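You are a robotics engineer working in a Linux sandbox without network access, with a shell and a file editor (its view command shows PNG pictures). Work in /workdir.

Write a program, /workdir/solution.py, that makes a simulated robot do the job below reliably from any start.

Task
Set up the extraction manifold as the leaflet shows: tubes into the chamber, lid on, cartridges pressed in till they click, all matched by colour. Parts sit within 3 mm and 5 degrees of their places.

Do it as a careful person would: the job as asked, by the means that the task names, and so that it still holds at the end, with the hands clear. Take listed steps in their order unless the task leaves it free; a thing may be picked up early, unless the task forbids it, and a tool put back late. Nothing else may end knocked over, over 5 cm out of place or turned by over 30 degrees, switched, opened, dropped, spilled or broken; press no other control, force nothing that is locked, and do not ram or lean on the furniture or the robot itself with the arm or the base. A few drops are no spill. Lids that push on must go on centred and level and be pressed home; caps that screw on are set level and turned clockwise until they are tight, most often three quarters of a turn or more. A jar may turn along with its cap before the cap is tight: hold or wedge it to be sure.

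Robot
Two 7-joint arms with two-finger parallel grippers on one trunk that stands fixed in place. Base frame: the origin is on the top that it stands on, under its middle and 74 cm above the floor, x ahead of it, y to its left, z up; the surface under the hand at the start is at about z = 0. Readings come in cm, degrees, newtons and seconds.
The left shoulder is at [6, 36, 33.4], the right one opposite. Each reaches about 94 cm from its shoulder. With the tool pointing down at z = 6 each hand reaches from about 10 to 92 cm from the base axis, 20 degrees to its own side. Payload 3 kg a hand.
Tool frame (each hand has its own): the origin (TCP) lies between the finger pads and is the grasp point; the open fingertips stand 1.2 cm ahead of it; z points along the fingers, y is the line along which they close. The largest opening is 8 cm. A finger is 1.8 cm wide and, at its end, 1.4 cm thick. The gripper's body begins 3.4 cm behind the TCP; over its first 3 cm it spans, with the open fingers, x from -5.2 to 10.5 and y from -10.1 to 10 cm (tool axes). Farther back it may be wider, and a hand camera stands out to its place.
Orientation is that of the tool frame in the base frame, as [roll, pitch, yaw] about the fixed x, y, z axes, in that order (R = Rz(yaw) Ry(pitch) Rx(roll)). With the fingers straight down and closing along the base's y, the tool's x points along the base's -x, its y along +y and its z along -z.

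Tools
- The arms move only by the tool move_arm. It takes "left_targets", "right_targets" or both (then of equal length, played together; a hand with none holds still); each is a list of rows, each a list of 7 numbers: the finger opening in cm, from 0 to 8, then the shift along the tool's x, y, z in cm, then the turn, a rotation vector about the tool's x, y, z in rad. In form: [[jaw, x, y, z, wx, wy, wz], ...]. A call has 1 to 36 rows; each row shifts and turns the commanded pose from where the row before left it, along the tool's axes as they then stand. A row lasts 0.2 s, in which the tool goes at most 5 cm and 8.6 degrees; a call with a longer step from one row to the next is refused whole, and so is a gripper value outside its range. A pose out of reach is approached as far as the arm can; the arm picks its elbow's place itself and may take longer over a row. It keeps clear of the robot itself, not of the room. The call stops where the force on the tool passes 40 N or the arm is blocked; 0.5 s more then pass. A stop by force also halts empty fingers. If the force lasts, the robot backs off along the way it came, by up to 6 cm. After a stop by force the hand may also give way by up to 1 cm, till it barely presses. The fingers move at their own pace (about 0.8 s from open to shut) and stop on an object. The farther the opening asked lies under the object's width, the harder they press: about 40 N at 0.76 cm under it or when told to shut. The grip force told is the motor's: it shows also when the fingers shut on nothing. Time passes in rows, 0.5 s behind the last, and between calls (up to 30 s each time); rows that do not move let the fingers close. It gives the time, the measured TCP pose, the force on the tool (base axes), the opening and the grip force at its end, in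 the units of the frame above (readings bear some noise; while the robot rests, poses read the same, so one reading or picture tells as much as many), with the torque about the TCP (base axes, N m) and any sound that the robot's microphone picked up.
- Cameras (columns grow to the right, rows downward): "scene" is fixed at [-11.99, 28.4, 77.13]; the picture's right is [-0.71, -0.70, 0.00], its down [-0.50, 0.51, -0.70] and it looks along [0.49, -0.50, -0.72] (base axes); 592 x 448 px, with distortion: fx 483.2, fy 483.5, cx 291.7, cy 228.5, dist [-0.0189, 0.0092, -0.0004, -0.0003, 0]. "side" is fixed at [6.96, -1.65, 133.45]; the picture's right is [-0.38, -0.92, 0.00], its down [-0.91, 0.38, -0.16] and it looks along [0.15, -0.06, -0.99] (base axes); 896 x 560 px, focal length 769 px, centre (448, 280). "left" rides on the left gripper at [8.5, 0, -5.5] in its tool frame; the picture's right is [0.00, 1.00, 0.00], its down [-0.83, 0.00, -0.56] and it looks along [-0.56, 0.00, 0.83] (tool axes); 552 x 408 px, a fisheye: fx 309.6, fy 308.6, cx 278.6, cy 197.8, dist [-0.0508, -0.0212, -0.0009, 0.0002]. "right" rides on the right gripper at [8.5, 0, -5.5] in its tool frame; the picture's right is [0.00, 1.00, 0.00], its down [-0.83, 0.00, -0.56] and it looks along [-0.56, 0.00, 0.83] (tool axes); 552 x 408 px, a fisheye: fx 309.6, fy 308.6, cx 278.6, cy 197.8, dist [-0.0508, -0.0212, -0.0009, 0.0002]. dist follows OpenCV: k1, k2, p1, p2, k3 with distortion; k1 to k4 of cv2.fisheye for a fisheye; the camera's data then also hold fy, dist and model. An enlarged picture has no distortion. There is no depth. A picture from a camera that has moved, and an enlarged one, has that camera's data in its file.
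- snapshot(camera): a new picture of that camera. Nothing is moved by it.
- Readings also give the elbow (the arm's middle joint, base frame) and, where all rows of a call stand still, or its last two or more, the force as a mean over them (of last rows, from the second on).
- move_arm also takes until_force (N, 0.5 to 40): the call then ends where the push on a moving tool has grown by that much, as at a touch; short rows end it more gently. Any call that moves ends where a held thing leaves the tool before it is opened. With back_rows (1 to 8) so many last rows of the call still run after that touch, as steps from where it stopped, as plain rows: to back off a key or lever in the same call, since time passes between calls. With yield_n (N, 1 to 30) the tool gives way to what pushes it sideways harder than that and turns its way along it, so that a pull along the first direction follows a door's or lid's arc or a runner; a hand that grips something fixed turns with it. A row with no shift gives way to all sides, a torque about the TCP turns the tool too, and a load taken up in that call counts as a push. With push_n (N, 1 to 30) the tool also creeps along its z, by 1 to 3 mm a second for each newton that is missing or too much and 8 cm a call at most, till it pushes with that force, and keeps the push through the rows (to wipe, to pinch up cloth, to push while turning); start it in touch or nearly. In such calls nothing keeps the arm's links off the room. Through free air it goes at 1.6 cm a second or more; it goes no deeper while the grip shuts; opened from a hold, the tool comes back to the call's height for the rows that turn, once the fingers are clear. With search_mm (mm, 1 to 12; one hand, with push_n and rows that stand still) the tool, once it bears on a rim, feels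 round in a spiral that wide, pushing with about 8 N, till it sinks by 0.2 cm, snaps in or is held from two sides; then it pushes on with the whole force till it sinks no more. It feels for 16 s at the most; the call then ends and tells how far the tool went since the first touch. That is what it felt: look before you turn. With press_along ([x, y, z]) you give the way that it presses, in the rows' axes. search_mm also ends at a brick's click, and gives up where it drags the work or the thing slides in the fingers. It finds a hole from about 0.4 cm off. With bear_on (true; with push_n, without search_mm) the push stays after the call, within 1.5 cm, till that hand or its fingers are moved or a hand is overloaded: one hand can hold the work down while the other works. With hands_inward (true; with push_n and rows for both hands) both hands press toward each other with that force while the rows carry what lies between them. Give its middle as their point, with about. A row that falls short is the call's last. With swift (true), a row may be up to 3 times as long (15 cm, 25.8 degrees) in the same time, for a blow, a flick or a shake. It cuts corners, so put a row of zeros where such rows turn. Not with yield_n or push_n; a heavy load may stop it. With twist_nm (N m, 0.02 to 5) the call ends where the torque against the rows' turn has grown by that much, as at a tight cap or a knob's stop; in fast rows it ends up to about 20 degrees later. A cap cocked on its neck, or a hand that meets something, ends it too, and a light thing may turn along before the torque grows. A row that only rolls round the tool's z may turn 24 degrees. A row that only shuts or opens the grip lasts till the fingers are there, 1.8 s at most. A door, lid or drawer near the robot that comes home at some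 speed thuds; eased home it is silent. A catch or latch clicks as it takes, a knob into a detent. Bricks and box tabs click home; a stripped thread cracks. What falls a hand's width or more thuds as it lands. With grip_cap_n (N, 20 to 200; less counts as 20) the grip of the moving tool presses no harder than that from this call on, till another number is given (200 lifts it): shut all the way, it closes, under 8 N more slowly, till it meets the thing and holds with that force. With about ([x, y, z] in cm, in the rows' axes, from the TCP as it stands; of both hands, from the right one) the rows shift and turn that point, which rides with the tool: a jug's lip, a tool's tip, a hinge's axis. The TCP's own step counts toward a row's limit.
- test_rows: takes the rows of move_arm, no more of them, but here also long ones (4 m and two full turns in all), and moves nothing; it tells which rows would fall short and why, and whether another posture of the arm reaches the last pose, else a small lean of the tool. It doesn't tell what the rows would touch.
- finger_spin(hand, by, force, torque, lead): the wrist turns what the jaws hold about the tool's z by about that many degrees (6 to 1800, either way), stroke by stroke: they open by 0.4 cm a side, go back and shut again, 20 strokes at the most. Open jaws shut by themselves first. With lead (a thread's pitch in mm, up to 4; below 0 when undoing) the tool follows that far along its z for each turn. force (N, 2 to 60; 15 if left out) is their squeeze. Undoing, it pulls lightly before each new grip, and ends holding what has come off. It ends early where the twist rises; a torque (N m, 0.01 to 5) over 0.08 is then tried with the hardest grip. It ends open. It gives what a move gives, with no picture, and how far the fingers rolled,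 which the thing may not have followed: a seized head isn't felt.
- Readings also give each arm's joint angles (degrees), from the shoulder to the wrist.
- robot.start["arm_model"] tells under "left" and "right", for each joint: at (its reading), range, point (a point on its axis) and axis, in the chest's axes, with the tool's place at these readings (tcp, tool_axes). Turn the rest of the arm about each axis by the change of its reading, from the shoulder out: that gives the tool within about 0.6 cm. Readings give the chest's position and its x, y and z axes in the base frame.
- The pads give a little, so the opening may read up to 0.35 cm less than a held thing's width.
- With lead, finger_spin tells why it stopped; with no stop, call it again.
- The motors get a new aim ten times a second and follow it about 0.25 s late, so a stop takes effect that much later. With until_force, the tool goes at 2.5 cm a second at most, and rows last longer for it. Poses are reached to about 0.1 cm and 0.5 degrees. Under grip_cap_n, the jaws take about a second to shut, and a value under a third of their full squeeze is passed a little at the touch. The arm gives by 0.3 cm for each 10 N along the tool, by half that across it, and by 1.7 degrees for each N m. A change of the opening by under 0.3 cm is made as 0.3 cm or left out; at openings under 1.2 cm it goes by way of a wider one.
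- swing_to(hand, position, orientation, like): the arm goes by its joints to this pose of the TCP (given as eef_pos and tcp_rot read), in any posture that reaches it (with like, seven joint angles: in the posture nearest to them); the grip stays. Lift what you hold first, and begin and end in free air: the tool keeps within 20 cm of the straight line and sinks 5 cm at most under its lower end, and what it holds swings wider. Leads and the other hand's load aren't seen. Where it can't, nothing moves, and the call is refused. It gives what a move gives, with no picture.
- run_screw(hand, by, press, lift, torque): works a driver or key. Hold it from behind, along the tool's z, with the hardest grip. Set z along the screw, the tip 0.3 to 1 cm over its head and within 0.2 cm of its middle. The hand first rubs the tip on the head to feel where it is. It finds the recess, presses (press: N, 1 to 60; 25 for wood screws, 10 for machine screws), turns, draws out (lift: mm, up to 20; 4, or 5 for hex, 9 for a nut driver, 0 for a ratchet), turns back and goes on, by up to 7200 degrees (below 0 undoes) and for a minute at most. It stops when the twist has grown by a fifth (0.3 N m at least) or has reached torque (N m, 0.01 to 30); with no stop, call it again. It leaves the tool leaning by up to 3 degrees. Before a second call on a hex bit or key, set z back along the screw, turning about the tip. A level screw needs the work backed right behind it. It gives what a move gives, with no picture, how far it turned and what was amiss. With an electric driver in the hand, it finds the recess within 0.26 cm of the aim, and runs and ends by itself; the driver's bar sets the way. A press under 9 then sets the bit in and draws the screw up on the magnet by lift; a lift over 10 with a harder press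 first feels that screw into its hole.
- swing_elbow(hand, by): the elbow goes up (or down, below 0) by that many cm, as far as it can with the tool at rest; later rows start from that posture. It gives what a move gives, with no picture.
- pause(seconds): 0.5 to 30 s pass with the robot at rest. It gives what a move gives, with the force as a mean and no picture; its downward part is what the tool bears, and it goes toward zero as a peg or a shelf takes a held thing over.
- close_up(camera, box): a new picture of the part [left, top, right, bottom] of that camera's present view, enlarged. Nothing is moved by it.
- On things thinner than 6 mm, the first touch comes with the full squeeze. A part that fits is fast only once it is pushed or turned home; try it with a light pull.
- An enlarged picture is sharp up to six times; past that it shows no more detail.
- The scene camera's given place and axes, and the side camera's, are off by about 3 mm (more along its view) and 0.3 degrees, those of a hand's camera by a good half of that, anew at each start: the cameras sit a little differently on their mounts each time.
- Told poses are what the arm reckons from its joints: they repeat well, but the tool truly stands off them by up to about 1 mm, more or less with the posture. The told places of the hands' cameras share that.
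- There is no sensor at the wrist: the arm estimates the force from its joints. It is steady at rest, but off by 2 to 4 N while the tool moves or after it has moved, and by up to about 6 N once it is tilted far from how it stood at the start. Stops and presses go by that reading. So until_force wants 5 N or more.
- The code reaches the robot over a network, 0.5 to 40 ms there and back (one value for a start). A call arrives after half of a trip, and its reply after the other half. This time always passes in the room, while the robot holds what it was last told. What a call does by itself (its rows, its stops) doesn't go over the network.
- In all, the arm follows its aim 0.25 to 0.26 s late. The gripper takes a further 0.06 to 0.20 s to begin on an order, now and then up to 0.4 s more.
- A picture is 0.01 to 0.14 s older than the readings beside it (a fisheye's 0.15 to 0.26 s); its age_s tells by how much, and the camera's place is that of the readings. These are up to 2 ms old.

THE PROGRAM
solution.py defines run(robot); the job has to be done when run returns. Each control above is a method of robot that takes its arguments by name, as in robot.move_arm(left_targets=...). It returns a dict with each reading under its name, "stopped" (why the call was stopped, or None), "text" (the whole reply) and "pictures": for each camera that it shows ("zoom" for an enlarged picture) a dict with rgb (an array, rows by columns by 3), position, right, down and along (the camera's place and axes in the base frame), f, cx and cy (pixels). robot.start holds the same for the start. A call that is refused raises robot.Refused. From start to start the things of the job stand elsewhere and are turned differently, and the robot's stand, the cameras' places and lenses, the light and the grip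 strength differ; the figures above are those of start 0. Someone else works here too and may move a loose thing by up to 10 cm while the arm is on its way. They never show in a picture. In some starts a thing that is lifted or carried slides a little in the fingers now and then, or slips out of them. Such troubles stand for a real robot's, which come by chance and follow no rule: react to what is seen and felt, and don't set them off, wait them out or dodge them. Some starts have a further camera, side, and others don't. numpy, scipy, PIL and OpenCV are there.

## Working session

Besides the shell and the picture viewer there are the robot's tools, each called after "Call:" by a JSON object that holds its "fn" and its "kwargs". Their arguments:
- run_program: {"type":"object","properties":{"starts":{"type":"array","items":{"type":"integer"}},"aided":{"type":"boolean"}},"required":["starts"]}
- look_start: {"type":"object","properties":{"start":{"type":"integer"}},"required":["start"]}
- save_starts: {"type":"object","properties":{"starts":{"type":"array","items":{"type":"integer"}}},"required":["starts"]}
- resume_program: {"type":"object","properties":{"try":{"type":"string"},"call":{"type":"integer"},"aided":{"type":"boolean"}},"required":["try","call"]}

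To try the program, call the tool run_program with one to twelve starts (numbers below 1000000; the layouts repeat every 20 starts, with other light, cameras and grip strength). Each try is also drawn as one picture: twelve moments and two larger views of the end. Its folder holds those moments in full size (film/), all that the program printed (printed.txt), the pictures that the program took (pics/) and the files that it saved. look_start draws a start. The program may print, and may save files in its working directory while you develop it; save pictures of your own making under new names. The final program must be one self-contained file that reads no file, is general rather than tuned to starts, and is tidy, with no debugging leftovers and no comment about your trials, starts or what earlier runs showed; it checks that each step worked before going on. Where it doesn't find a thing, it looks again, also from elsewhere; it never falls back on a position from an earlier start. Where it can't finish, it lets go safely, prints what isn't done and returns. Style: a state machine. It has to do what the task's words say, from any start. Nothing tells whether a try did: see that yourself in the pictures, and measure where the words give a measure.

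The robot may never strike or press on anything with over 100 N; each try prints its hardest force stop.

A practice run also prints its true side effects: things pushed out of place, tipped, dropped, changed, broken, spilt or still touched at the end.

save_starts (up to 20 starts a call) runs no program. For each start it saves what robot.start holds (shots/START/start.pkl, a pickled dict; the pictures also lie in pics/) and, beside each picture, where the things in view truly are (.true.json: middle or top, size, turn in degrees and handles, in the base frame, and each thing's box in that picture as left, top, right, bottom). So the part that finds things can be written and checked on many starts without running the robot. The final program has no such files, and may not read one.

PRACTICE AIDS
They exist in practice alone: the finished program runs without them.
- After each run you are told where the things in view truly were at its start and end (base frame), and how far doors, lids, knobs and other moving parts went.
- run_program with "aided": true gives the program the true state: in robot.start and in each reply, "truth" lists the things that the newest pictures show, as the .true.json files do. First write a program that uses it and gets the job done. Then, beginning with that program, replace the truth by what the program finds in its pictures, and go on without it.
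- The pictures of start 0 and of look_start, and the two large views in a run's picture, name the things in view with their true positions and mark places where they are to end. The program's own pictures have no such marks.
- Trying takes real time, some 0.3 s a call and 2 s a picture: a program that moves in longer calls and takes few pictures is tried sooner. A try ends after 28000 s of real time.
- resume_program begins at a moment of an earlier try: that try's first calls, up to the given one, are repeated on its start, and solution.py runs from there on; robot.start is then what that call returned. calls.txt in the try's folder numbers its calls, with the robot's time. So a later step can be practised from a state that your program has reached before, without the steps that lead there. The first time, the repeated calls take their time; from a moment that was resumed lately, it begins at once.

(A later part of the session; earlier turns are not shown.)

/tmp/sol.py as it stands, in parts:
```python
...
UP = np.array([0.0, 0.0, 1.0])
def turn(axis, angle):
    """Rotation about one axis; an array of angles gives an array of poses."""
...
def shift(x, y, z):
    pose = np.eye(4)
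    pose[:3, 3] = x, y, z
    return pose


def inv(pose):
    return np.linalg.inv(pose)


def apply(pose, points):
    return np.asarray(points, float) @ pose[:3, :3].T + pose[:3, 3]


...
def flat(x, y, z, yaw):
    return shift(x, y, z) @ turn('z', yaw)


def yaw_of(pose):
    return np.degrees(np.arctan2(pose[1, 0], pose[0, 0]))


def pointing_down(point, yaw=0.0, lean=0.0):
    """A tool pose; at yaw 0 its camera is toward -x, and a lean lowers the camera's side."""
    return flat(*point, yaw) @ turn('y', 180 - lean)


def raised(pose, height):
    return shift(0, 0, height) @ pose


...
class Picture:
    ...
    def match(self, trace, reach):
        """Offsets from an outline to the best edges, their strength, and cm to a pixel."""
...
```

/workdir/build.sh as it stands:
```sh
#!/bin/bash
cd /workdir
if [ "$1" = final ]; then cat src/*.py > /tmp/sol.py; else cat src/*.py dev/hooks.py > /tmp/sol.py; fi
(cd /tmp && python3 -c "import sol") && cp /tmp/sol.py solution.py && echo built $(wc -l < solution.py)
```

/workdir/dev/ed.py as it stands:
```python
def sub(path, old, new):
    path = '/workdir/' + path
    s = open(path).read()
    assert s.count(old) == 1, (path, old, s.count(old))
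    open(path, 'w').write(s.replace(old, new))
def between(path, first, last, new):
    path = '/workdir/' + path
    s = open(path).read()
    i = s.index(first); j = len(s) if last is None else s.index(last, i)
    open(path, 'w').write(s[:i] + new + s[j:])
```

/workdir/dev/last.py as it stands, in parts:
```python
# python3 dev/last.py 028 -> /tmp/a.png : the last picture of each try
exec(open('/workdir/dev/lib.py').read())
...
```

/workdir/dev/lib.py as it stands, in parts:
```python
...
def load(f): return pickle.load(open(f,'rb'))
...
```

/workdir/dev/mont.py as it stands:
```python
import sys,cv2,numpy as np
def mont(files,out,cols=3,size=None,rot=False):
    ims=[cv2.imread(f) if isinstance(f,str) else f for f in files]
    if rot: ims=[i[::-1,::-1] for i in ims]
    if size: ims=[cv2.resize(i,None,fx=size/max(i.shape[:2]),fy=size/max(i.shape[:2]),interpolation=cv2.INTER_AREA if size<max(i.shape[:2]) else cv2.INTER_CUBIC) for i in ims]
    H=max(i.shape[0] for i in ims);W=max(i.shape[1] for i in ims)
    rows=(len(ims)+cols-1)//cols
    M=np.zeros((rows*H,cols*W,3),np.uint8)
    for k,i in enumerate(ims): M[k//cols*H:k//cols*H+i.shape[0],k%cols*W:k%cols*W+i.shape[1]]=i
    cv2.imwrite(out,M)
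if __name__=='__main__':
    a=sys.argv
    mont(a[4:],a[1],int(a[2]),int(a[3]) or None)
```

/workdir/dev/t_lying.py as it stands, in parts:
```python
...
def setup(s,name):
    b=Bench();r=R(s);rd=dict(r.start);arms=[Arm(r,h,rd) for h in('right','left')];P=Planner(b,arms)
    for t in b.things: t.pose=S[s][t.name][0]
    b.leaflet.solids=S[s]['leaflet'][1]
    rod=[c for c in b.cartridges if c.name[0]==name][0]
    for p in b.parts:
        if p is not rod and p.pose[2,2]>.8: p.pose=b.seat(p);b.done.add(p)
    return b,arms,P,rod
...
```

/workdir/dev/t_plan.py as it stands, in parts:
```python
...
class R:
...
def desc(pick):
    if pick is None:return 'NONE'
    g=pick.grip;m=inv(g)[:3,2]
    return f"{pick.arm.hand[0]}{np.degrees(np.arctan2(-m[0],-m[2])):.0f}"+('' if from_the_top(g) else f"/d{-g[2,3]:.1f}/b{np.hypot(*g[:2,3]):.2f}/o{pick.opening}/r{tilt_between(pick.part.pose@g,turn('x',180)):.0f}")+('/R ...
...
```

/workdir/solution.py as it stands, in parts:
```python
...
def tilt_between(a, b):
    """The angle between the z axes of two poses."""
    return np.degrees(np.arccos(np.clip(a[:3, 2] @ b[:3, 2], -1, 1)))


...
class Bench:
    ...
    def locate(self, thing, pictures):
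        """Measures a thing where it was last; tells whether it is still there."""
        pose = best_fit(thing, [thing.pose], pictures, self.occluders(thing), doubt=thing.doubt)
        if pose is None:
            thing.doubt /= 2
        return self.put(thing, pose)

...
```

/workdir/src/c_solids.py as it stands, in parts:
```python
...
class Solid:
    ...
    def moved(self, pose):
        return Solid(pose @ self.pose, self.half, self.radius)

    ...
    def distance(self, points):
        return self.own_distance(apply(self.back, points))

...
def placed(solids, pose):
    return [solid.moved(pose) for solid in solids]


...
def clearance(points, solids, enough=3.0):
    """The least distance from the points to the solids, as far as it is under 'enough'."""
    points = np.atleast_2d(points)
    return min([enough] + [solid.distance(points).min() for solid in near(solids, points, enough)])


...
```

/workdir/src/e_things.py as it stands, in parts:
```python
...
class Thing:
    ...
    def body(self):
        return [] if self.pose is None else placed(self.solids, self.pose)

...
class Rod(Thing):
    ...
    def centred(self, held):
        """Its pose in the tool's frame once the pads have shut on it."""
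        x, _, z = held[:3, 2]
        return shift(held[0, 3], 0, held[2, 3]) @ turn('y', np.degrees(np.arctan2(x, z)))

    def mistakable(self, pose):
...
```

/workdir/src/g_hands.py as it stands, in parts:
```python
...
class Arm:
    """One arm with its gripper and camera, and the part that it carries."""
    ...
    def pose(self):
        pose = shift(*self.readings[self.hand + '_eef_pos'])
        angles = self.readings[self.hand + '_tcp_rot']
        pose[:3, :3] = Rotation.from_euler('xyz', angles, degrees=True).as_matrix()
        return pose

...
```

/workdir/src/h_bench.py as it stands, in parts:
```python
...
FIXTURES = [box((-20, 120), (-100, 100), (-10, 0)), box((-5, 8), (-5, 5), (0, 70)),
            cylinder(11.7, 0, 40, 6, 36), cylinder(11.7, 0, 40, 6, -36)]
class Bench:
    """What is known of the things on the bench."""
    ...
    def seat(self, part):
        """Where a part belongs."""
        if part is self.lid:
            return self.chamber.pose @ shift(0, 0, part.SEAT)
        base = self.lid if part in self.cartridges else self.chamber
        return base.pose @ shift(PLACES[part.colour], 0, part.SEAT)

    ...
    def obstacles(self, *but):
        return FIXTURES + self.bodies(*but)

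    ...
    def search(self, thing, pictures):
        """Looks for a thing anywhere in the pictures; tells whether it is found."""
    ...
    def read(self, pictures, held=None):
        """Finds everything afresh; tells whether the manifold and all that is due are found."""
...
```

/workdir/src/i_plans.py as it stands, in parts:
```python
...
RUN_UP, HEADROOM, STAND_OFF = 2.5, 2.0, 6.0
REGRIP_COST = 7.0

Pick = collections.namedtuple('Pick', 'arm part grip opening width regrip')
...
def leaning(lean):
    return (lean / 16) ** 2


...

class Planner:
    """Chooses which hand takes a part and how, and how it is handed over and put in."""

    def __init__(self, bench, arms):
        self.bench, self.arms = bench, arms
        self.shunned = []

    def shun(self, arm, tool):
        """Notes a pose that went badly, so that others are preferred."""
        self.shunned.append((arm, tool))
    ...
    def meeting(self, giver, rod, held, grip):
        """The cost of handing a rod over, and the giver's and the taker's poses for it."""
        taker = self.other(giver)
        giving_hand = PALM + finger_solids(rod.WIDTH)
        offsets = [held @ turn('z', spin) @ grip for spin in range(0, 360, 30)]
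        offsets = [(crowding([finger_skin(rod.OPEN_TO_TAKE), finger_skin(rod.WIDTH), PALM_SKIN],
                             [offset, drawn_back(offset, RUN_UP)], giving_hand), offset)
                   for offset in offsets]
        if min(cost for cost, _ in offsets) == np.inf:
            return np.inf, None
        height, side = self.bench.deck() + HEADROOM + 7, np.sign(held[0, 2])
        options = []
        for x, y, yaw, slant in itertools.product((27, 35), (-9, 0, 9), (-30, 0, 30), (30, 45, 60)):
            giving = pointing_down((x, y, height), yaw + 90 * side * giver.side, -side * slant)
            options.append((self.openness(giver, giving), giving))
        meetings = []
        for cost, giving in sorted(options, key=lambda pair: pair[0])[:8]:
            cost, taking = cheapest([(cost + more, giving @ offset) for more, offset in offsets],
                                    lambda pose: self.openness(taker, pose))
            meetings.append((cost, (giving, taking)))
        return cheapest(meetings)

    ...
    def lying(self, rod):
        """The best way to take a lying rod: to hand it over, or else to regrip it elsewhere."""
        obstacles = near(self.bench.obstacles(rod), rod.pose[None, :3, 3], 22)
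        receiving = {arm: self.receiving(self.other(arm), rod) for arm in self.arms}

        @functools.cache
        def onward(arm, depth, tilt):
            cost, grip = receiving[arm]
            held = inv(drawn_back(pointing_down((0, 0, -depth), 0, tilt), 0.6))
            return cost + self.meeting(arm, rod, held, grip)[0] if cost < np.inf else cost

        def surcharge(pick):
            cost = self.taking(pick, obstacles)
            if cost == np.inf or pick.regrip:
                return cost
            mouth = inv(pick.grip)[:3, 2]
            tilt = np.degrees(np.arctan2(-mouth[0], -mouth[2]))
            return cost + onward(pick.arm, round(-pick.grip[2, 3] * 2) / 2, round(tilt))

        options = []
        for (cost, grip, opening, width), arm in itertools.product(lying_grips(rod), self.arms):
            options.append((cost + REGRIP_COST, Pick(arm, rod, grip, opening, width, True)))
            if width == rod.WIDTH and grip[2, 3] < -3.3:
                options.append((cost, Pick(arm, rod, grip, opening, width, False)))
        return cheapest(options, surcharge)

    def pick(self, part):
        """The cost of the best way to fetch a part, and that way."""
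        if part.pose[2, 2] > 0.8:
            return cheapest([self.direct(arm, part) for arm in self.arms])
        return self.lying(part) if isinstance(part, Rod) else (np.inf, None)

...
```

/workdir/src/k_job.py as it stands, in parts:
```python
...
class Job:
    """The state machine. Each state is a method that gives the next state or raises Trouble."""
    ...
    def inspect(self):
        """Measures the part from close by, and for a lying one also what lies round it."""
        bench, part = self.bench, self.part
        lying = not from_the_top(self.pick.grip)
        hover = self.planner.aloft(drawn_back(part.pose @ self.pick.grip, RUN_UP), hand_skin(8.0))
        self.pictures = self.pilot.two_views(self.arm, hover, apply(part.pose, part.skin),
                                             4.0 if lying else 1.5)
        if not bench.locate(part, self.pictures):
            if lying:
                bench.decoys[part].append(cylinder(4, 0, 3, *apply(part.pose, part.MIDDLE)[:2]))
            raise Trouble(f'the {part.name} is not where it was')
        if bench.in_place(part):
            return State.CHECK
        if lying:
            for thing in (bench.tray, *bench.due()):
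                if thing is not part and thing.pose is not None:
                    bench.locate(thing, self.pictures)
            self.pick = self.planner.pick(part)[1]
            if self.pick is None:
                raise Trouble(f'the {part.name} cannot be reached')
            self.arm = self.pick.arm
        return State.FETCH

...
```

```bash
cd /workdir && export OMP_NUM_THREADS=1 && cat > dev/moved.py <<'EOF'
# things whose surveyed place differs from the layout's usual one, or between surveys
exec(open('/workdir/dev/lib.py').read())
import re
S=load('/tmp/survey2.pkl')
for d in sorted(sum([glob.glob(f'/workdir/runs/{a}*') for a in sys.argv[1:]],[])):
    s=int(d.split('start')[-1]); L=open(d+'/log.txt').read().split('\n'); out=[]
    reads=[i for i,l in enumerate(L) if l.startswith('  read')]
    for k,i in enumerate(reads[:1]):
        for l in L[i+1:i+14]:
            m=re.match(r'     (.*?) (None|\[(\S+) (\S+) (\S+?)\|)',l)
            if not m or m[1]=='leaflet': continue
            P=S[s%20][m[1]][0]
            if m[2]=='None' or P is None: out.append(f'{m[1]}:None'); continue
            e=np.hypot(float(m[3])-P[0,3],float(m[4])-P[1,3])
            if e>0.7: out.append(f'{m[1]}:{e:.1f}')
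    if out: print(d.split('/')[-1],*out)
EOF
python3 dev/moved.py 020 021 022 023 024 025 026 027 028; ls -d runs/*start8 runs/*start28 runs/*start48 2>/dev/null; grep -n -B12 -m1 "TROUBLE align the chamber" runs/027_start8/log.txt | cut -c1-200; grep -n "^     chamber" runs/027_start8/log.txt | head -4
```

```text
runs/006_start8
runs/007_start8
runs/010_start8
runs/015_start8
runs/019_start8
runs/020_start8
runs/024_start8
runs/026_start28
runs/027_start8
113-   #93 t189 r  n9 {'until_force': 9} [30.33 14.79  7.84] F [2.2, -0.8, 0.7] w 3.15   
114-   #94 t191 r  n1 {'grip_cap_n': 20} [30.35 14.77  7.84] F [2.4, 0.0, -1.5] w 1.54   
115-   #95 t192 r  n1 {'grip_cap_n': 200} [30.35 14.77  7.84] F [2.4, 0.0, -1.4] w 1.54   
116-   #96 t193 r  n6  [30.33 14.71 10.85] F [0.9, -0.6, -1.6] w 1.54   
117-   #97 t195 r  n6  [30.35 14.66 18.67] F [1.1, -0.4, -1.4] w 1.54   
118-== CHOOSE yellow tube #97 real 206
119-== ALIGN yellow tube #97 real 206
120-   #98 t197 r  n9  [35.76  2.84 18.68] F [1.0, 0.6, 0.0] w 1.54 q[5,4,47,139,-5,38,-165]  
121-  POSTURE want [  42.    3.   11.  139.   -1.   38. -169.] got [   5.    4.   47.  139.   -5.   38. -165.] [35.74 2.79 18.69|z 0.001 0.001 -1.00|yaw 42.2] off 0.1/0
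122-  fit8 yellow tube p[100] share 0.79 hits 42 moved 0.00/0.0 [35.76 2.84 19.14|z -0.005 -0.006 1.00|yaw -137.7] ERR [-0.02  0.06 -0.01] tilt 0.5/0
123-  inhand x +0.03 z -0.04 turned 0.4
124-  fit9 chamber p[100] share 0.04 hits 11 moved 0.38/1.2 [34.15 3.20 -0.00|z -0.000 -0.000 1.00|yaw 161.0] ERR [-1.91  7.17 -0.  ] tilt 0.0/0
125:!! TROUBLE align the chamber is not where it was
24:     chamber [33.79 3.36 0.04|z -0.000 -0.003 1.00|yaw 162.3]
83:     chamber [33.81 3.39 0.04|z -0.001 -0.001 1.00|yaw 162.2]
137:     chamber [35.90 -3.85 0.06|z 0.001 0.001 1.00|yaw 161.8]
224:     chamber [36.01 -3.83 0.06|z -0.001 0.000 1.00|yaw 161.8]
```

```bash
cd /workdir && for f in $(grep -l "slipped" runs/0[12][0-689]*/log.txt); do python3 - $f <<'EOF'
import sys,re
L=open(sys.argv[1]).read().split('\n')
for i,l in enumerate(L):
    if l.startswith('!!') and 'slipped' in l:
        g=max(k for k in range(i) if "'grip_cap_n': 200" in L[k])
        f=lambda s:re.search(r't(\d+) .*?(\[[-\d. ]+\]) F',s).groups()
        last=max(k for k in range(i) if L[k].startswith('   #'))
        print(sys.argv[1].split('/')[1],l[11:45],'grasp',f(L[g]),'slip',f(L[last]),L[last][-20:])
EOF
done; echo; grep -H "inhand" runs/02[0-68]*/log.txt | awk '{z=$6+0; t=$8+0; if ((z>0.3||z<-0.3)&&t<5) print $1,$4,$6,$8}' | sed -e 's/runs.//' -e 's/.log.txt://' | awk '{a[$1]=a[$1]" "$3} END{for(k in a)print k,a[k]}' | sort
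```

```text
019_start0 fetch the red cartridge slipped ou grasp ('605', '[ 32.93 -41.06   6.9 ]') slip ('607', '[ 32.94 -41.08  14.39]') ow the measured one 
019_start10 fetch the lid slipped out of the f grasp ('454', '[ 27.63 -29.94   4.9 ]') slip ('456', '[ 27.63 -29.95   7.88]') ow the measured one 
021_start19 fetch the blue cartridge slipped o grasp ('832', '[ 36.07 -20.07   1.55]') slip ('836', '[ 36.05 -20.06  15.74]') ow the measured one 
021_start6 fetch the lid slipped out of the f grasp ('312', '[ 24.05 -25.61   4.67]') slip ('314', '[ 24.08 -25.62   7.63]') ow the measured one 
024_start3 align the green cartridge slipped  grasp ('354', '[ 29.38 -19.23   6.79]') slip ('360', '[ 29.57 -13.12  20.75]') he measured one thud
025_start3 align the green cartridge slipped  grasp ('338', '[ 29.41 -19.18   6.84]') slip ('344', '[ 29.63 -13.88  20.79]') he measured one thud
026_start23 fetch the blue cartridge slipped o grasp ('598', '[31.87 -8.47  1.54]') slip ('602', '[31.87 -8.55 14.84]') ow the measured one 
028_start102 hand_over the blue cartridge slipp grasp ('529', '[ 32.38 -15.87   2.38]') slip ('536', '[ 33.74 -14.41  27.27]') he measured one thud

021_start2  +0.74 +0.58 +0.57 +0.59
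024_start3  -0.36 -0.36 -0.36 -0.36 -0.31 +0.65 +0.61
024_start6  +0.72 +0.73 +0.73 +0.73
024_start8  +0.31 +0.71 +0.70 -0.59 -0.60 -0.59 -0.59
025_start11  +0.42
026_start16  +0.41
028_start102  +0.76 +0.35 +0.38
```

```bash
cd /workdir && export OMP_NUM_THREADS=1 OPENBLAS_NUM_THREADS=1 && cat > dev/t_fall.py <<'EOF'
import sys;sys.path.insert(0,'/workdir/dev')
from t_plan import *
def case(k):
    s=k%20; rng=np.random.default_rng(k); b=Bench();r=R(s);rd=dict(r.start);arms=[Arm(r,h,rd) for h in('right','left')];P=Planner(b,arms)
    for t in b.things: t.pose=S[s][t.name][0]
    b.leaflet.solids=S[s]['leaflet'][1]
    order=list(rng.permutation(4)); n=rng.integers(0,4); rod=b.cartridges[order[n]]; home=rod.pose[:2,3].copy()
    for p in b.tubes+[b.lid]+[b.cartridges[i] for i in range(4) if i!=order[n]]:
        p.pose=b.seat(p);b.done.add(p);b.placed.add(p)
    for _ in range(1000):
        c=home+rng.uniform(0,.5)*(b.chamber.pose[:2,3]-home)+rng.normal(0,6,2)
        T=flat(*c,0.92,rng.uniform(0,360))@turn('y',88)@shift(0,0,3.6)
        if b.tray.pose is not None and b.tray.solids[0].moved(b.tray.pose).distance(np.r_[c,.4])<0: T=raised(T,.8)
        if clearance(apply(T,rod.skin),b.obstacles(rod)[1:])>0.02: break
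    rod.pose=T; t0=time.time(); c_,pick=P.pick(rod); sk=apply(T,rod.skin)
    print(k,'FAIL' if pick is None else 'ok',desc(pick),f'{c_:.1f}',c.round(0),'chamber %.1f leaflet %.1f fix %.1f tray %.1f'%(clearance(sk,b.chamber.body(),30),clearance(sk,b.leaflet.body(),30),clearance(sk,FIXTURES[1:],30),clearance(sk,b.tray.body(),30)),round(time.time()-t0),flush=True)
if __name__=='__main__':
    from multiprocessing import Pool
    a=[int(x) for x in sys.argv[1:]]
    Pool(2).map(case,a or range(120),1)
EOF
timeout 560 python3 dev/t_fall.py > /tmp/fall.txt; wc -l /tmp/fall.txt; grep -c REGRIP /tmp/fall.txt; grep FAIL /tmp/fall.txt
```

```text
120 /tmp/fall.txt
41
2 FAIL NONE inf [17. -5.] chamber 1.7 leaflet 26.7 fix 8.1 tray 6.9 1
13 FAIL NONE inf [20.  4.] chamber 0.9 leaflet 22.5 fix 11.2 tray 9.3 1
12 FAIL NONE inf [35. -8.] chamber 3.4 leaflet 7.2 fix 25.6 tray 4.6 2
18 FAIL NONE inf [40. -3.] chamber 7.2 leaflet 0.6 fix 29.7 tray 12.1 1
25 FAIL NONE inf [ 22. -11.] chamber 10.7 leaflet 22.5 fix 13.8 tray 0.2 1
28 FAIL NONE inf [31. -5.] chamber 1.4 leaflet 13.5 fix 20.4 tray 1.5 2
31 FAIL NONE inf [ 24. -23.] chamber 7.7 leaflet 19.8 fix 6.9 tray 3.0 2
34 FAIL NONE inf [ 31. -10.] chamber 0.1 leaflet 10.7 fix 19.8 tray 3.0 1
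44 FAIL NONE inf [ 36. -17.] chamber 0.8 leaflet 4.8 fix 20.1 tray 3.2 1
48 FAIL NONE inf [43. -8.] chamber 1.7 leaflet 1.1 fix 30.0 tray 5.3 2
56 FAIL NONE inf [ 42. -24.] chamber 13.3 leaflet 0.1 fix 25.2 tray 7.3 1
61 FAIL NONE inf [35. -4.] chamber 6.7 leaflet 7.3 fix 25.2 tray 1.0 2
63 FAIL NONE inf [33.  2.] chamber 0.1 leaflet 8.7 fix 21.5 tray 12.1 1
72 FAIL NONE inf [ 20. -34.] chamber 19.0 leaflet 22.3 fix 1.0 tray 0.0 1
76 FAIL NONE inf [39. -8.] chamber 0.9 leaflet 2.4 fix 27.7 tray 13.6 2
82 FAIL NONE inf [21.  3.] chamber 0.6 leaflet 19.8 fix 10.0 tray 16.2 1
85 FAIL NONE inf [42.  7.] chamber 0.6 leaflet 1.7 fix 30.0 tray 9.5 2
89 FAIL NONE inf [ 31. -14.] chamber 1.9 leaflet 9.1 fix 20.4 tray 2.7 1
96 FAIL NONE inf [ 27. -14.] chamber 2.9 leaflet 11.9 fix 15.2 tray 5.7 2
98 FAIL NONE inf [ 31. -13.] chamber 1.5 leaflet 7.6 fix 19.2 tray 0.1 1
102 FAIL NONE inf [19.  5.] chamber 3.4 leaflet 22.4 fix 8.0 tray 17.9 2
108 FAIL NONE inf [31. -3.] chamber 0.2 leaflet 12.7 fix 18.9 tray 6.3 1
```

```bash
cd /workdir && export OMP_NUM_THREADS=1 OPENBLAS_NUM_THREADS=1 && cp -r src /tmp/src_028b && cat > /tmp/e.py <<'EOF'
exec(open('/workdir/dev/ed.py').read())
sub('src/i_plans.py', '''class Planner:
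''', '''def skewed_grips(rod, obstacles):
    """Likewise for a rod in a tight place: the pads come down askew and swing it round."""
    for depth, skew in itertools.product((1.0, 2.2, 3.4, 4.6, 5.6), (-60, -40, -20, 20, 40, 60)):
        point = apply(rod.pose, [0, 0, -depth])
        swing = flat(*point, skew) @ shift(*-point)
        if clearance(apply(raised(swing @ rod.pose, 1.0), rod.skin), obstacles) > 0:
            angle = np.radians(abs(skew))
            opening = (rod.WIDTH + 1.8 * np.sin(angle)) / np.cos(angle) + 1.2
            for side, lean in itertools.product((90, -90), (0, 15, -15, 30, -30, -45)):
                yaw = yaw_of(swing @ rod.pose @ turn('y', side))
                tool = pointing_down(point + 0.6 * UP, yaw, lean)
                yield 4 + leaning(skew / 2) + leaning(lean / 2), inv(rod.pose) @ tool, opening


class Planner:
''')
sub('src/i_plans.py', '''                options.append((cost, Pick(arm, rod, grip, opening, width, False)))
''', '''                options.append((cost, Pick(arm, rod, grip, opening, width, False)))
        options += [(cost + REGRIP_COST, Pick(arm, rod, grip, opening, rod.WIDTH, True))
                    for cost, grip, opening in skewed_grips(rod, obstacles) for arm in self.arms]
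''')
EOF
python3 /tmp/e.py; timeout 560 python3 dev/t_fall.py $(grep FAIL /tmp/fall.txt | cut -d' ' -f1)
```

```text
13 FAIL NONE inf [20.  4.] chamber 0.9 leaflet 22.5 fix 11.2 tray 9.3 2
2 ok l43/d1.0/b0.60/o3.5578308576406235/r45/REGRIP 20.4 [17. -5.] chamber 1.7 leaflet 26.7 fix 8.1 tray 6.9 2
18 FAIL NONE inf [40. -3.] chamber 7.2 leaflet 0.6 fix 29.7 tray 12.1 2
12 ok l102/d3.4/b0.60/o4.79903099905075/r15/REGRIP 16.9 [35. -8.] chamber 3.4 leaflet 7.2 fix 25.6 tray 4.6 3
25 ok l86/d5.6/b0.60/o7.517691453623978/r0/REGRIP 21.1 [ 22. -11.] chamber 10.7 leaflet 22.5 fix 13.8 tray 0.2 1
28 ok r87/d5.6/b0.60/o4.79903099905075/r0/REGRIP 14.3 [31. -5.] chamber 1.4 leaflet 13.5 fix 20.4 tray 1.5 2
31 ok l-72/d1.0/b0.60/o4.79903099905075/r15/REGRIP 15.2 [ 24. -23.] chamber 7.7 leaflet 19.8 fix 6.9 tray 3.0 3
34 FAIL NONE inf [ 31. -10.] chamber 0.1 leaflet 10.7 fix 19.8 tray 3.0 1
44 FAIL NONE inf [ 36. -17.] chamber 0.8 leaflet 4.8 fix 20.1 tray 3.2 2
56 FAIL NONE inf [ 42. -24.] chamber 13.3 leaflet 0.1 fix 25.2 tray 7.3 1
48 ok r88/d3.4/b0.60/o3.5578308576406235/r0/REGRIP 13.8 [43. -8.] chamber 1.7 leaflet 1.1 fix 30.0 tray 5.3 2
63 ok l41/d1.0/b0.60/o7.517691453623978/r45/REGRIP 20.6 [33.  2.] chamber 0.1 leaflet 8.7 fix 21.5 tray 12.1 1
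61 ok r-88/d1.0/b0.60/o3.5578308576406235/r0/REGRIP 12.2 [35. -4.] chamber 6.7 leaflet 7.3 fix 25.2 tray 1.0 2
72 FAIL NONE inf [ 20. -34.] chamber 19.0 leaflet 22.3 fix 1.0 tray 0.0 1
82 FAIL NONE inf [21.  3.] chamber 0.6 leaflet 19.8 fix 10.0 tray 16.2 1
76 FAIL NONE inf [39. -8.] chamber 0.9 leaflet 2.4 fix 27.7 tray 13.6 2
85 FAIL NONE inf [42.  7.] chamber 0.6 leaflet 1.7 fix 30.0 tray 9.5 2
89 ok l43/d1.0/b0.60/o3.5578308576406235/r45/REGRIP 17.9 [ 31. -14.] chamber 1.9 leaflet 9.1 fix 20.4 tray 2.7 2
98 FAIL NONE inf [ 31. -13.] chamber 1.5 leaflet 7.6 fix 19.2 tray 0.1 2
96 ok r87/d3.4/b0.60/o4.79903099905075/r0/REGRIP 17.8 [ 27. -14.] chamber 2.9 leaflet 11.9 fix 15.2 tray 5.7 2
108 FAIL NONE inf [31. -3.] chamber 0.2 leaflet 12.7 fix 18.9 tray 6.3 1
102 ok r-71/d2.2/b0.60/o7.517691453623978/r15/REGRIP 18.9 [19.  5.] chamber 3.4 leaflet 22.4 fix 8.0 tray 17.9 2
```

```bash
cd /workdir && export OMP_NUM_THREADS=1 OPENBLAS_NUM_THREADS=1 && python3 - <<'EOF'
s=open('dev/t_fall.py').read()
s=s.replace("def case(k):","def setup(k):").replace("    rod.pose=T; t0=time.time();","    rod.pose=T; return b,P,rod,c,T\ndef case(k):\n    b,P,rod,c,T=setup(k); t0=time.time();")
open('dev/t_fall.py','w').write(s)
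EOF
cat > dev/t_fallplot.py <<'EOF'
import sys;sys.path.insert(0,'/workdir/dev')
from t_fall import *
ims=[]
for k in map(int,sys.argv[1:]):
    b,P,rod,c,T=setup(k); g=np.stack(np.meshgrid(np.linspace(c[0]+19,c[0]-19,300),np.linspace(c[1]+19,c[1]-19,300),indexing='ij'),-1); im=np.full((300,300,3),255,np.uint8)
    for z,col in((0.4,(220,200,180)),(1.5,(160,160,160)),(6,(110,110,110)),(15,(0,0,0))):
        p=np.dstack([g,np.full((300,300),z)])
        for s in b.obstacles(rod)[1:]: im[s.distance(p)<0]=col
    p=np.dstack([g,np.full((300,300),T[2,3])])
    for s in rod.body(): im[s.distance(p)<0]=(0,0,255)
    cv2.putText(im,str(k),(4,20),0,0.7,(255,0,0),2); im[-1]=im[:,-1]=0; ims.append(im)
while len(ims)%4: ims.append(0*ims[0])
cv2.imwrite('/tmp/a.png',np.vstack([np.hstack(ims[i:i+4]) for i in range(0,len(ims),4)]))
EOF
python3 dev/t_fallplot.py 13 18 34 44 56 72 82 76 85 98 108
```

```text
(no output)
```

View /tmp/a.png

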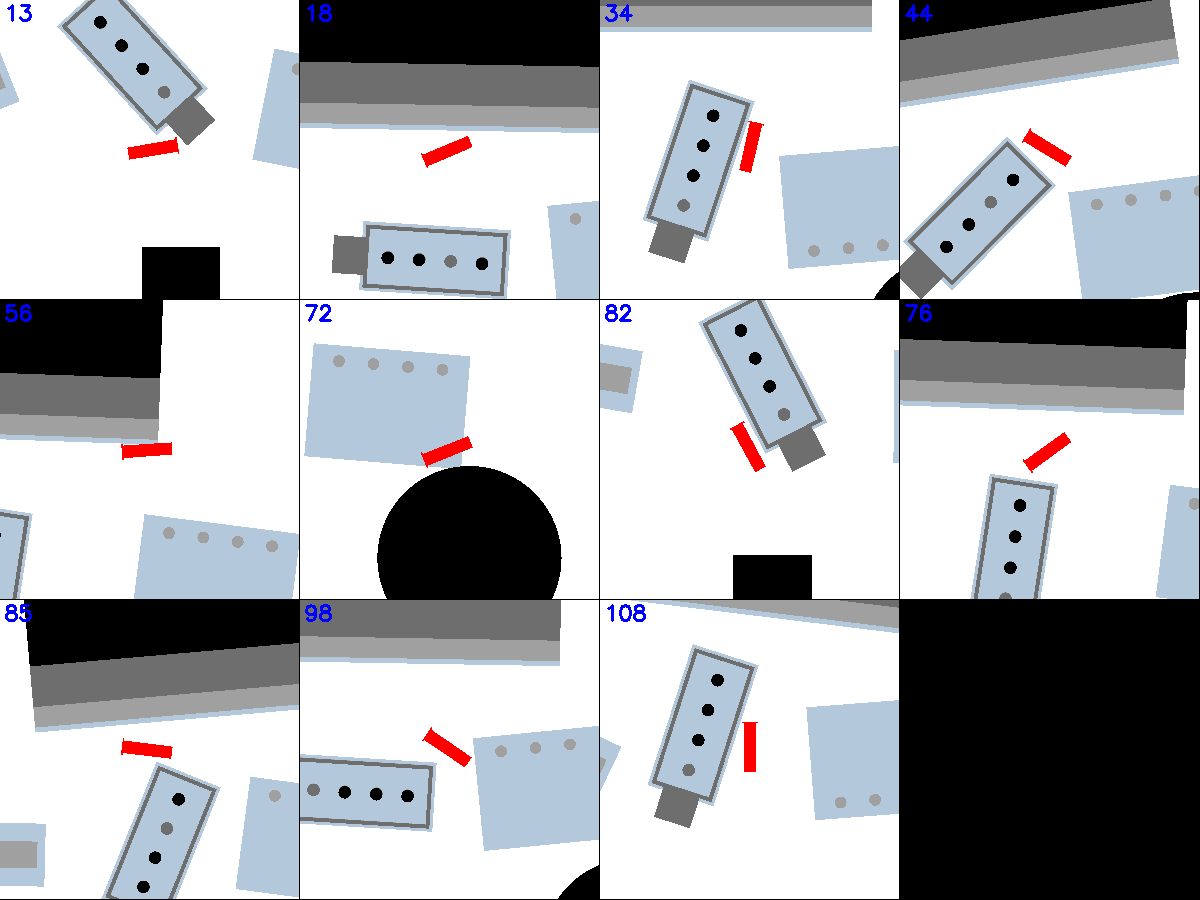

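```bash
cd /workdir && export OMP_NUM_THREADS=1 OPENBLAS_NUM_THREADS=1 && cat > /tmp/e.py <<'EOF'
exec(open('/workdir/dev/ed.py').read())
between('src/i_plans.py', 'def skewed_grips(rod, obstacles):', 'class Planner:', '''def skewed_grips(rod, obstacles):
    """Likewise for a rod in a tight place: the pads come down askew and swing it round."""
    for depth, skew in itertools.product((1.4, 2.4, 3.4, 4.4, 5.4), (20, -20, 40, -40, 55, -55)):
        point = apply(rod.pose, [0, 0, -depth])
        swung = flat(*point, skew) @ shift(*-point) @ rod.pose
        if clearance(apply(raised(swung, 1.0), rod.skin), obstacles) > 0:
            angle = np.radians(abs(skew))
            opening = round((rod.WIDTH + 1.8 * np.sin(angle)) / np.cos(angle) + 1.2, 1)
            for side, lean in itertools.product((90, -90), (0, 15, -15, 30, -30, -45)):
                tool = pointing_down(point + 0.6 * UP, yaw_of(swung @ turn('y', side)), lean)
                cost = SKEW_COST + leaning(skew / 2) + leaning(lean / 2)
                yield cost, inv(rod.pose) @ tool, opening, rod.WIDTH


class Planner:''')
sub('src/i_plans.py', 'REGRIP_COST = 7.0', 'REGRIP_COST, SKEW_COST = 7.0, 9.0')
sub('src/i_plans.py', '''        options += [(cost + REGRIP_COST, Pick(arm, rod, grip, opening, rod.WIDTH, True))
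                    for cost, grip, opening in skewed_grips(rod, obstacles) for arm in self.arms]
''', '')
sub('src/i_plans.py', '''        options = []
        for (cost, grip, opening, width), arm in itertools.product(lying_grips(rod), self.arms):
''', '''        options, grips = [], [*lying_grips(rod), *skewed_grips(rod, obstacles)]
        for (cost, grip, opening, width), arm in itertools.product(grips, self.arms):
''')
sub('src/i_plans.py', 'if width == rod.WIDTH and grip[2, 3] < -3.3:', 'if opening < rod.OPEN_TO_TAKE and grip[2, 3] < -3.3:')
sub('src/e_things.py', '''        x, _, z = held[:3, 2]
        return shift(held[0, 3], 0, held[2, 3]) @ turn('y', np.degrees(np.arctan2(x, z)))
''', '''        axis, depth = held[:3, 2], held[:3, 2] @ held[:3, 3]
        x, _, z = apply(held, [0, 0, -depth])
        return shift(x, 0, z) @ turn('y', np.degrees(np.arctan2(*axis[::2]))) @ shift(0, 0, depth)
''')
sub('src/k_job.py', '''        if not bench.locate(part, self.pictures):
''', '''        if not (bench.locate(part, self.pictures) or lying and bench.search(part, self.pictures)):
''')
EOF
cat dev/ed.py; python3 /tmp/e.py; sed -n '/^def skewed/,/^    def __init__/p' src/i_plans.py; cat > dev/skew.py <<'EOF'

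# ---- DEV: only skewed picks of the lying cartridges
_sk = skewed_grips; _N = collections.Counter()
lying_grips = lambda rod: []
def skewed_grips(rod, obstacles):
    want = (6.6, 4.8, 3.6)[_N[rod.name] % 3]
    for c, g, o, w in _sk(rod, obstacles):
        lean = tilt_between(rod.pose @ g, turn('x', 180))
        yield 5 * abs(o - want) + 0.1 * abs(lean - (0, 30, 45, 15)[sum(_N.values()) % 4]), g, o, w
Bench.due = lambda self: [c for c in self.cartridges if (c.pose is None or c.pose[2, 2] < 0.7) and _N[c.name] < 3]
_f = Job.fetch
def _hf(self):
    _N[self.part.name] += 1
    return _f(self)
Job.fetch = _hf
EOF
./build.sh && cat dev/skew.py >> solution.py && python3 -c "import ast;ast.parse(open('solution.py').read())"; timeout 400 python3 dev/t_fall.py $(grep FAIL /tmp/fall.txt | cut -d' ' -f1) | cut -c1-60 | grep ok
```

```text
def sub(path, old, new):
    path = '/workdir/' + path
    s = open(path).read()
    assert s.count(old) == 1, (path, old, s.count(old))
    open(path, 'w').write(s.replace(old, new))
def between(path, first, last, new):
    path = '/workdir/' + path
    s = open(path).read()
    i = s.index(first); j = len(s) if last is None else s.index(last, i)
    open(path, 'w').write(s[:i] + new + s[j:])
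def skewed_grips(rod, obstacles):
    """Likewise for a rod in a tight place: the pads come down askew and swing it round."""
    for depth, skew in itertools.product((1.4, 2.4, 3.4, 4.4, 5.4), (20, -20, 40, -40, 55, -55)):
        point = apply(rod.pose, [0, 0, -depth])
        swung = flat(*point, skew) @ shift(*-point) @ rod.pose
        if clearance(apply(raised(swung, 1.0), rod.skin), obstacles) > 0:
            angle = np.radians(abs(skew))
            opening = round((rod.WIDTH + 1.8 * np.sin(angle)) / np.cos(angle) + 1.2, 1)
            for side, lean in itertools.product((90, -90), (0, 15, -15, 30, -30, -45)):
                tool = pointing_down(point + 0.6 * UP, yaw_of(swung @ turn('y', side)), lean)
                cost = SKEW_COST + leaning(skew / 2) + leaning(lean / 2)
                yield cost, inv(rod.pose) @ tool, opening, rod.WIDTH


class Planner:class Planner:
    """Chooses which hand takes a part and how, and how it is handed over and put in."""

    def __init__(self, bench, arms):Traceback (most recent call last):
  File "<string>", line 1, in <module>
    import sol
  File "/tmp/sol.py", line 1248
    class Planner:class Planner:
                  ^^^^^
SyntaxError: invalid syntax
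Traceback (most recent call last):
  File "/workdir/dev/t_fall.py", line 2, in <module>
    from t_plan import *
  File "/workdir/dev/t_plan.py", line 2, in <module>
    from lib import *
  File "/workdir/dev/lib.py", line 3, in <module>
    for _f in sorted(glob.glob('/workdir/src/*.py')): exec(compile(open(_f).read(),_f,'exec'))
                                                           ~~~~~~~^^^^^^^^^^^^^^^^^^^^^^^^^^^
  File "/workdir/src/i_plans.py", line 73
    class Planner:class Planner:
                  ^^^^^
SyntaxError: invalid syntax
```

```bash
cd /workdir && export OMP_NUM_THREADS=1 OPENBLAS_NUM_THREADS=1 && sed -i 's/class Planner:class Planner:/class Planner:/' src/i_plans.py && ./build.sh && cat dev/skew.py >> solution.py && python3 -c "import ast;ast.parse(open('solution.py').read())"; timeout 400 python3 dev/t_fall.py $(grep FAIL /tmp/fall.txt | cut -d' ' -f1) | cut -c1-60 | grep ok
```

```text
built 1976
12 ok l102/d3.4/b0.60/o4.8/r15/REGRIP 21.9 [35. -8.] chamber
28 ok r87/d5.4/b0.60/o4.8/r0/REGRIP 19.4 [31. -5.] chamber 1
31 ok l-72/d1.4/b0.60/o4.8/r15/REGRIP 20.4 [ 24. -23.] chamb
48 ok r88/d3.4/b0.60/o3.6/r0/REGRIP 18.8 [43. -8.] chamber 1
63 ok l42/d2.4/b0.60/o6.6/r45/REGRIP 28.9 [33.  2.] chamber 
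61 ok r-88/d1.4/b0.60/o3.6/r0/REGRIP 17.6 [35. -4.] chamber 
89 ok l43/d1.4/b0.60/o3.6/r45/REGRIP 23.9 [ 31. -14.] chambe
98 ok r103/d5.4/b0.60/o3.6/r15/REGRIP 42.1 [ 31. -13.] chamb
96 ok l102/d1.4/b0.60/o6.6/r15/REGRIP 22.5 [ 27. -14.] chamb
102 ok r42/d1.4/b0.60/o6.6/r45/REGRIP 25.2 [19.  5.] chamber
```

```bash
cd /workdir && export OMP_NUM_THREADS=1 OPENBLAS_NUM_THREADS=1 && cat > /tmp/e.py <<'EOF'
exec(open('/workdir/dev/ed.py').read())
between('src/i_plans.py', '    for depth, skew in itertools.product((1.4', 'class Planner:', '''    for (skew, opening, depths), way in itertools.product(SKEWS, (1, -1)):
        for point in (apply(rod.pose, [0, 0, -depth]) for depth in depths):
            swung = flat(*point, way * skew) @ shift(*-point) @ rod.pose
            if clearance(apply(raised(swung, 1.0), rod.skin), obstacles) < 0:
                continue
            for side, lean in itertools.product((90, -90), (0, 15, -15, 30, -30, -45)):
                tool = pointing_down(point + 0.6 * UP, yaw_of(swung @ turn('y', side)), lean)
                cost = SKEW_COST + leaning(skew / 2) + leaning(lean / 2)
                yield cost, inv(rod.pose) @ tool, opening, rod.WIDTH


''')
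sub('src/i_plans.py', 'REGRIP_COST, SKEW_COST = 7.0, 9.0\n', '''REGRIP_COST, SKEW_COST = 7.0, 9.0
SKEWS = (20, 3.6, (1.0, 2.1, 3.2, 4.3, 5.4)), (40, 4.8, (1.7, 2.7, 3.7, 4.7)), (55, 6.6, (2.6, 3.8))
''')
EOF
python3 /tmp/e.py; ./build.sh && cat dev/skew.py >> solution.py && python3 -c "import ast;ast.parse(open('solution.py').read())"; timeout 400 python3 dev/t_fall.py $(grep FAIL /tmp/fall.txt | cut -d' ' -f1) | cut -c1-60 | grep ok
```

```text
built 1976
2 ok l43/d1.0/b0.60/o3.6/r45/REGRIP 25.4 [17. -5.] chamber 1
12 ok l102/d3.7/b0.60/o4.8/r15/REGRIP 21.9 [35. -8.] chamber
28 ok r87/d4.7/b0.60/o4.8/r0/REGRIP 20.8 [31. -5.] chamber 1
31 ok l-72/d1.7/b0.60/o4.8/r15/REGRIP 20.5 [ 24. -23.] chamb
48 ok r88/d3.2/b0.60/o3.6/r0/REGRIP 18.5 [43. -8.] chamber 1
63 ok l42/d2.6/b0.60/o6.6/r45/REGRIP 31.4 [33.  2.] chamber 
61 ok r-88/d1.0/b0.60/o3.6/r0/REGRIP 17.2 [35. -4.] chamber 
89 ok l43/d1.0/b0.60/o3.6/r45/REGRIP 22.9 [ 31. -14.] chambe
98 ok r103/d5.4/b0.60/o3.6/r15/REGRIP 42.1 [ 31. -13.] chamb
96 ok l102/d2.6/b0.60/o6.6/r15/REGRIP 22.9 [ 27. -14.] chamb
102 ok r42/d2.6/b0.60/o6.6/r45/REGRIP 28.0 [19.  5.] chamber
```

Call:
{"fn": "run_program", "kwargs": {"starts": [3,6], "aided": true}}

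```text
start 3: the program ran to its end; ended at 392 s after 178 calls; force stops 0; side effects: none; picture: runs/029_start3/film.png
truly, at the start (base frame, cm): manifold chamber middle [25.6, 4.9, 4.8], turned -151.0 degrees; collection tube middle [25.1, 36.1, 4.6], turned -75.0 degrees; collection tube middle [26.2, 31.8, 4.6], turned -75.0 degrees; collection tube middle [27.4, 27.6, 4.6], turned -75.0 degrees; collection tube middle [28.6, 23.4, 4.6], turned -75.0 degrees; manifold lid middle [22.8, -21.9, 2.6], turned -86.0 degrees; extraction cartridge middle [29.4, -8.4, 0.9], turned 85.0 degrees; extraction cartridge middle [29.5, -19.2, 4.7], turned -86.0 degrees; extraction cartridge middle [29.8, -23.6, 4.7], turned -86.0 degrees; extraction cartridge middle [31.7, -30.2, 1.6], turned -95.0 degrees; manifold leaflet middle [54.2, 16.4, 13.3], turned -81.0 degrees; label tape roll middle [59.0, 54.0, 1.0], turned -90.0 degrees; collection tube holder middle [26.8, 29.7, 1.7], turned -75.0 degrees
truly, at the end (base frame, cm): manifold chamber middle [25.6, 4.9, 4.8], turned -151.0 degrees; collection tube middle [25.1, 36.1, 4.6], turned -75.0 degrees; collection tube middle [26.2, 31.8, 4.6], turned -75.0 degrees; collection tube middle [27.4, 27.6, 4.6], turned -75.0 degrees; collection tube middle [28.6, 23.4, 4.6], turned -75.0 degrees; manifold lid middle [24.0, -23.1, 2.6], turned -83.0 degrees; extraction cartridge middle [38.8, -12.2, 0.9], turned -98.0 degrees; extraction cartridge middle [31.2, -21.1, 4.7], turned -83.0 degrees; extraction cartridge middle [31.5, -24.8, 4.7], turned -82.0 degrees; extraction cartridge middle [38.9, -26.7, 0.9], turned -158.0 degrees
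Not done: blue tube, green tube, yellow tube, red tube, lid, blue cartridge, green cartridge, yellow cartridge, red cartridge.

start 6: the program ran to its end; ended at 473 s after 240 calls; force stops 0; side effects: none; picture: runs/029_start6/film.png
truly, at the start (base frame, cm): manifold chamber middle [30.2, -1.0, 4.8], turned 124.0 degrees; collection tube middle [29.8, 32.2, 4.6], turned -77.0 degrees; collection tube middle [30.8, 27.9, 4.6], turned -77.0 degrees; collection tube middle [31.8, 23.6, 4.6], turned -77.0 degrees; collection tube middle [32.7, 19.3, 4.6], turned -77.0 degrees; manifold lid middle [24.1, -25.6, 2.6], turned -88.0 degrees; extraction cartridge middle [31.3, -18.9, 4.7], turned -90.0 degrees; extraction cartridge middle [33.7, -21.6, 1.4], turned -63.0 degrees; extraction cartridge middle [34.5, -28.5, 1.2], turned -25.0 degrees; extraction cartridge middle [32.2, -37.0, 1.2], turned -121.0 degrees; manifold leaflet middle [53.1, 5.7, 13.3], turned -87.0 degrees; lens wipe box middle [59.0, -51.0, 3.5], turned -97.0 degrees; collection tube holder middle [31.3, 25.7, 1.7], turned -77.0 degrees
truly, at the end (base frame, cm): manifold chamber middle [30.2, -1.0, 4.8], turned 124.0 degrees; collection tube middle [29.8, 32.2, 4.6], turned -77.0 degrees; collection tube middle [30.8, 27.9, 4.6], turned -77.0 degrees; collection tube middle [31.8, 23.6, 4.6], turned -77.0 degrees; collection tube middle [32.7, 19.3, 4.6], turned -77.0 degrees; manifold lid middle [23.9, -25.4, 2.6], turned -88.0 degrees; extraction cartridge middle [31.0, -18.6, 4.7], turned -90.0 degrees; extraction cartridge middle [38.1, -38.1, 0.9], turned 146.0 degrees; extraction cartridge middle [40.3, -29.9, 0.9], turned -128.0 degrees; extraction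 cartridge middle [38.5, 39.1, 0.9], turned -172.0 degrees
Not done: blue tube, green tube, yellow tube, red tube, lid, blue cartridge, green cartridge, yellow cartridge, red cartridge.
```

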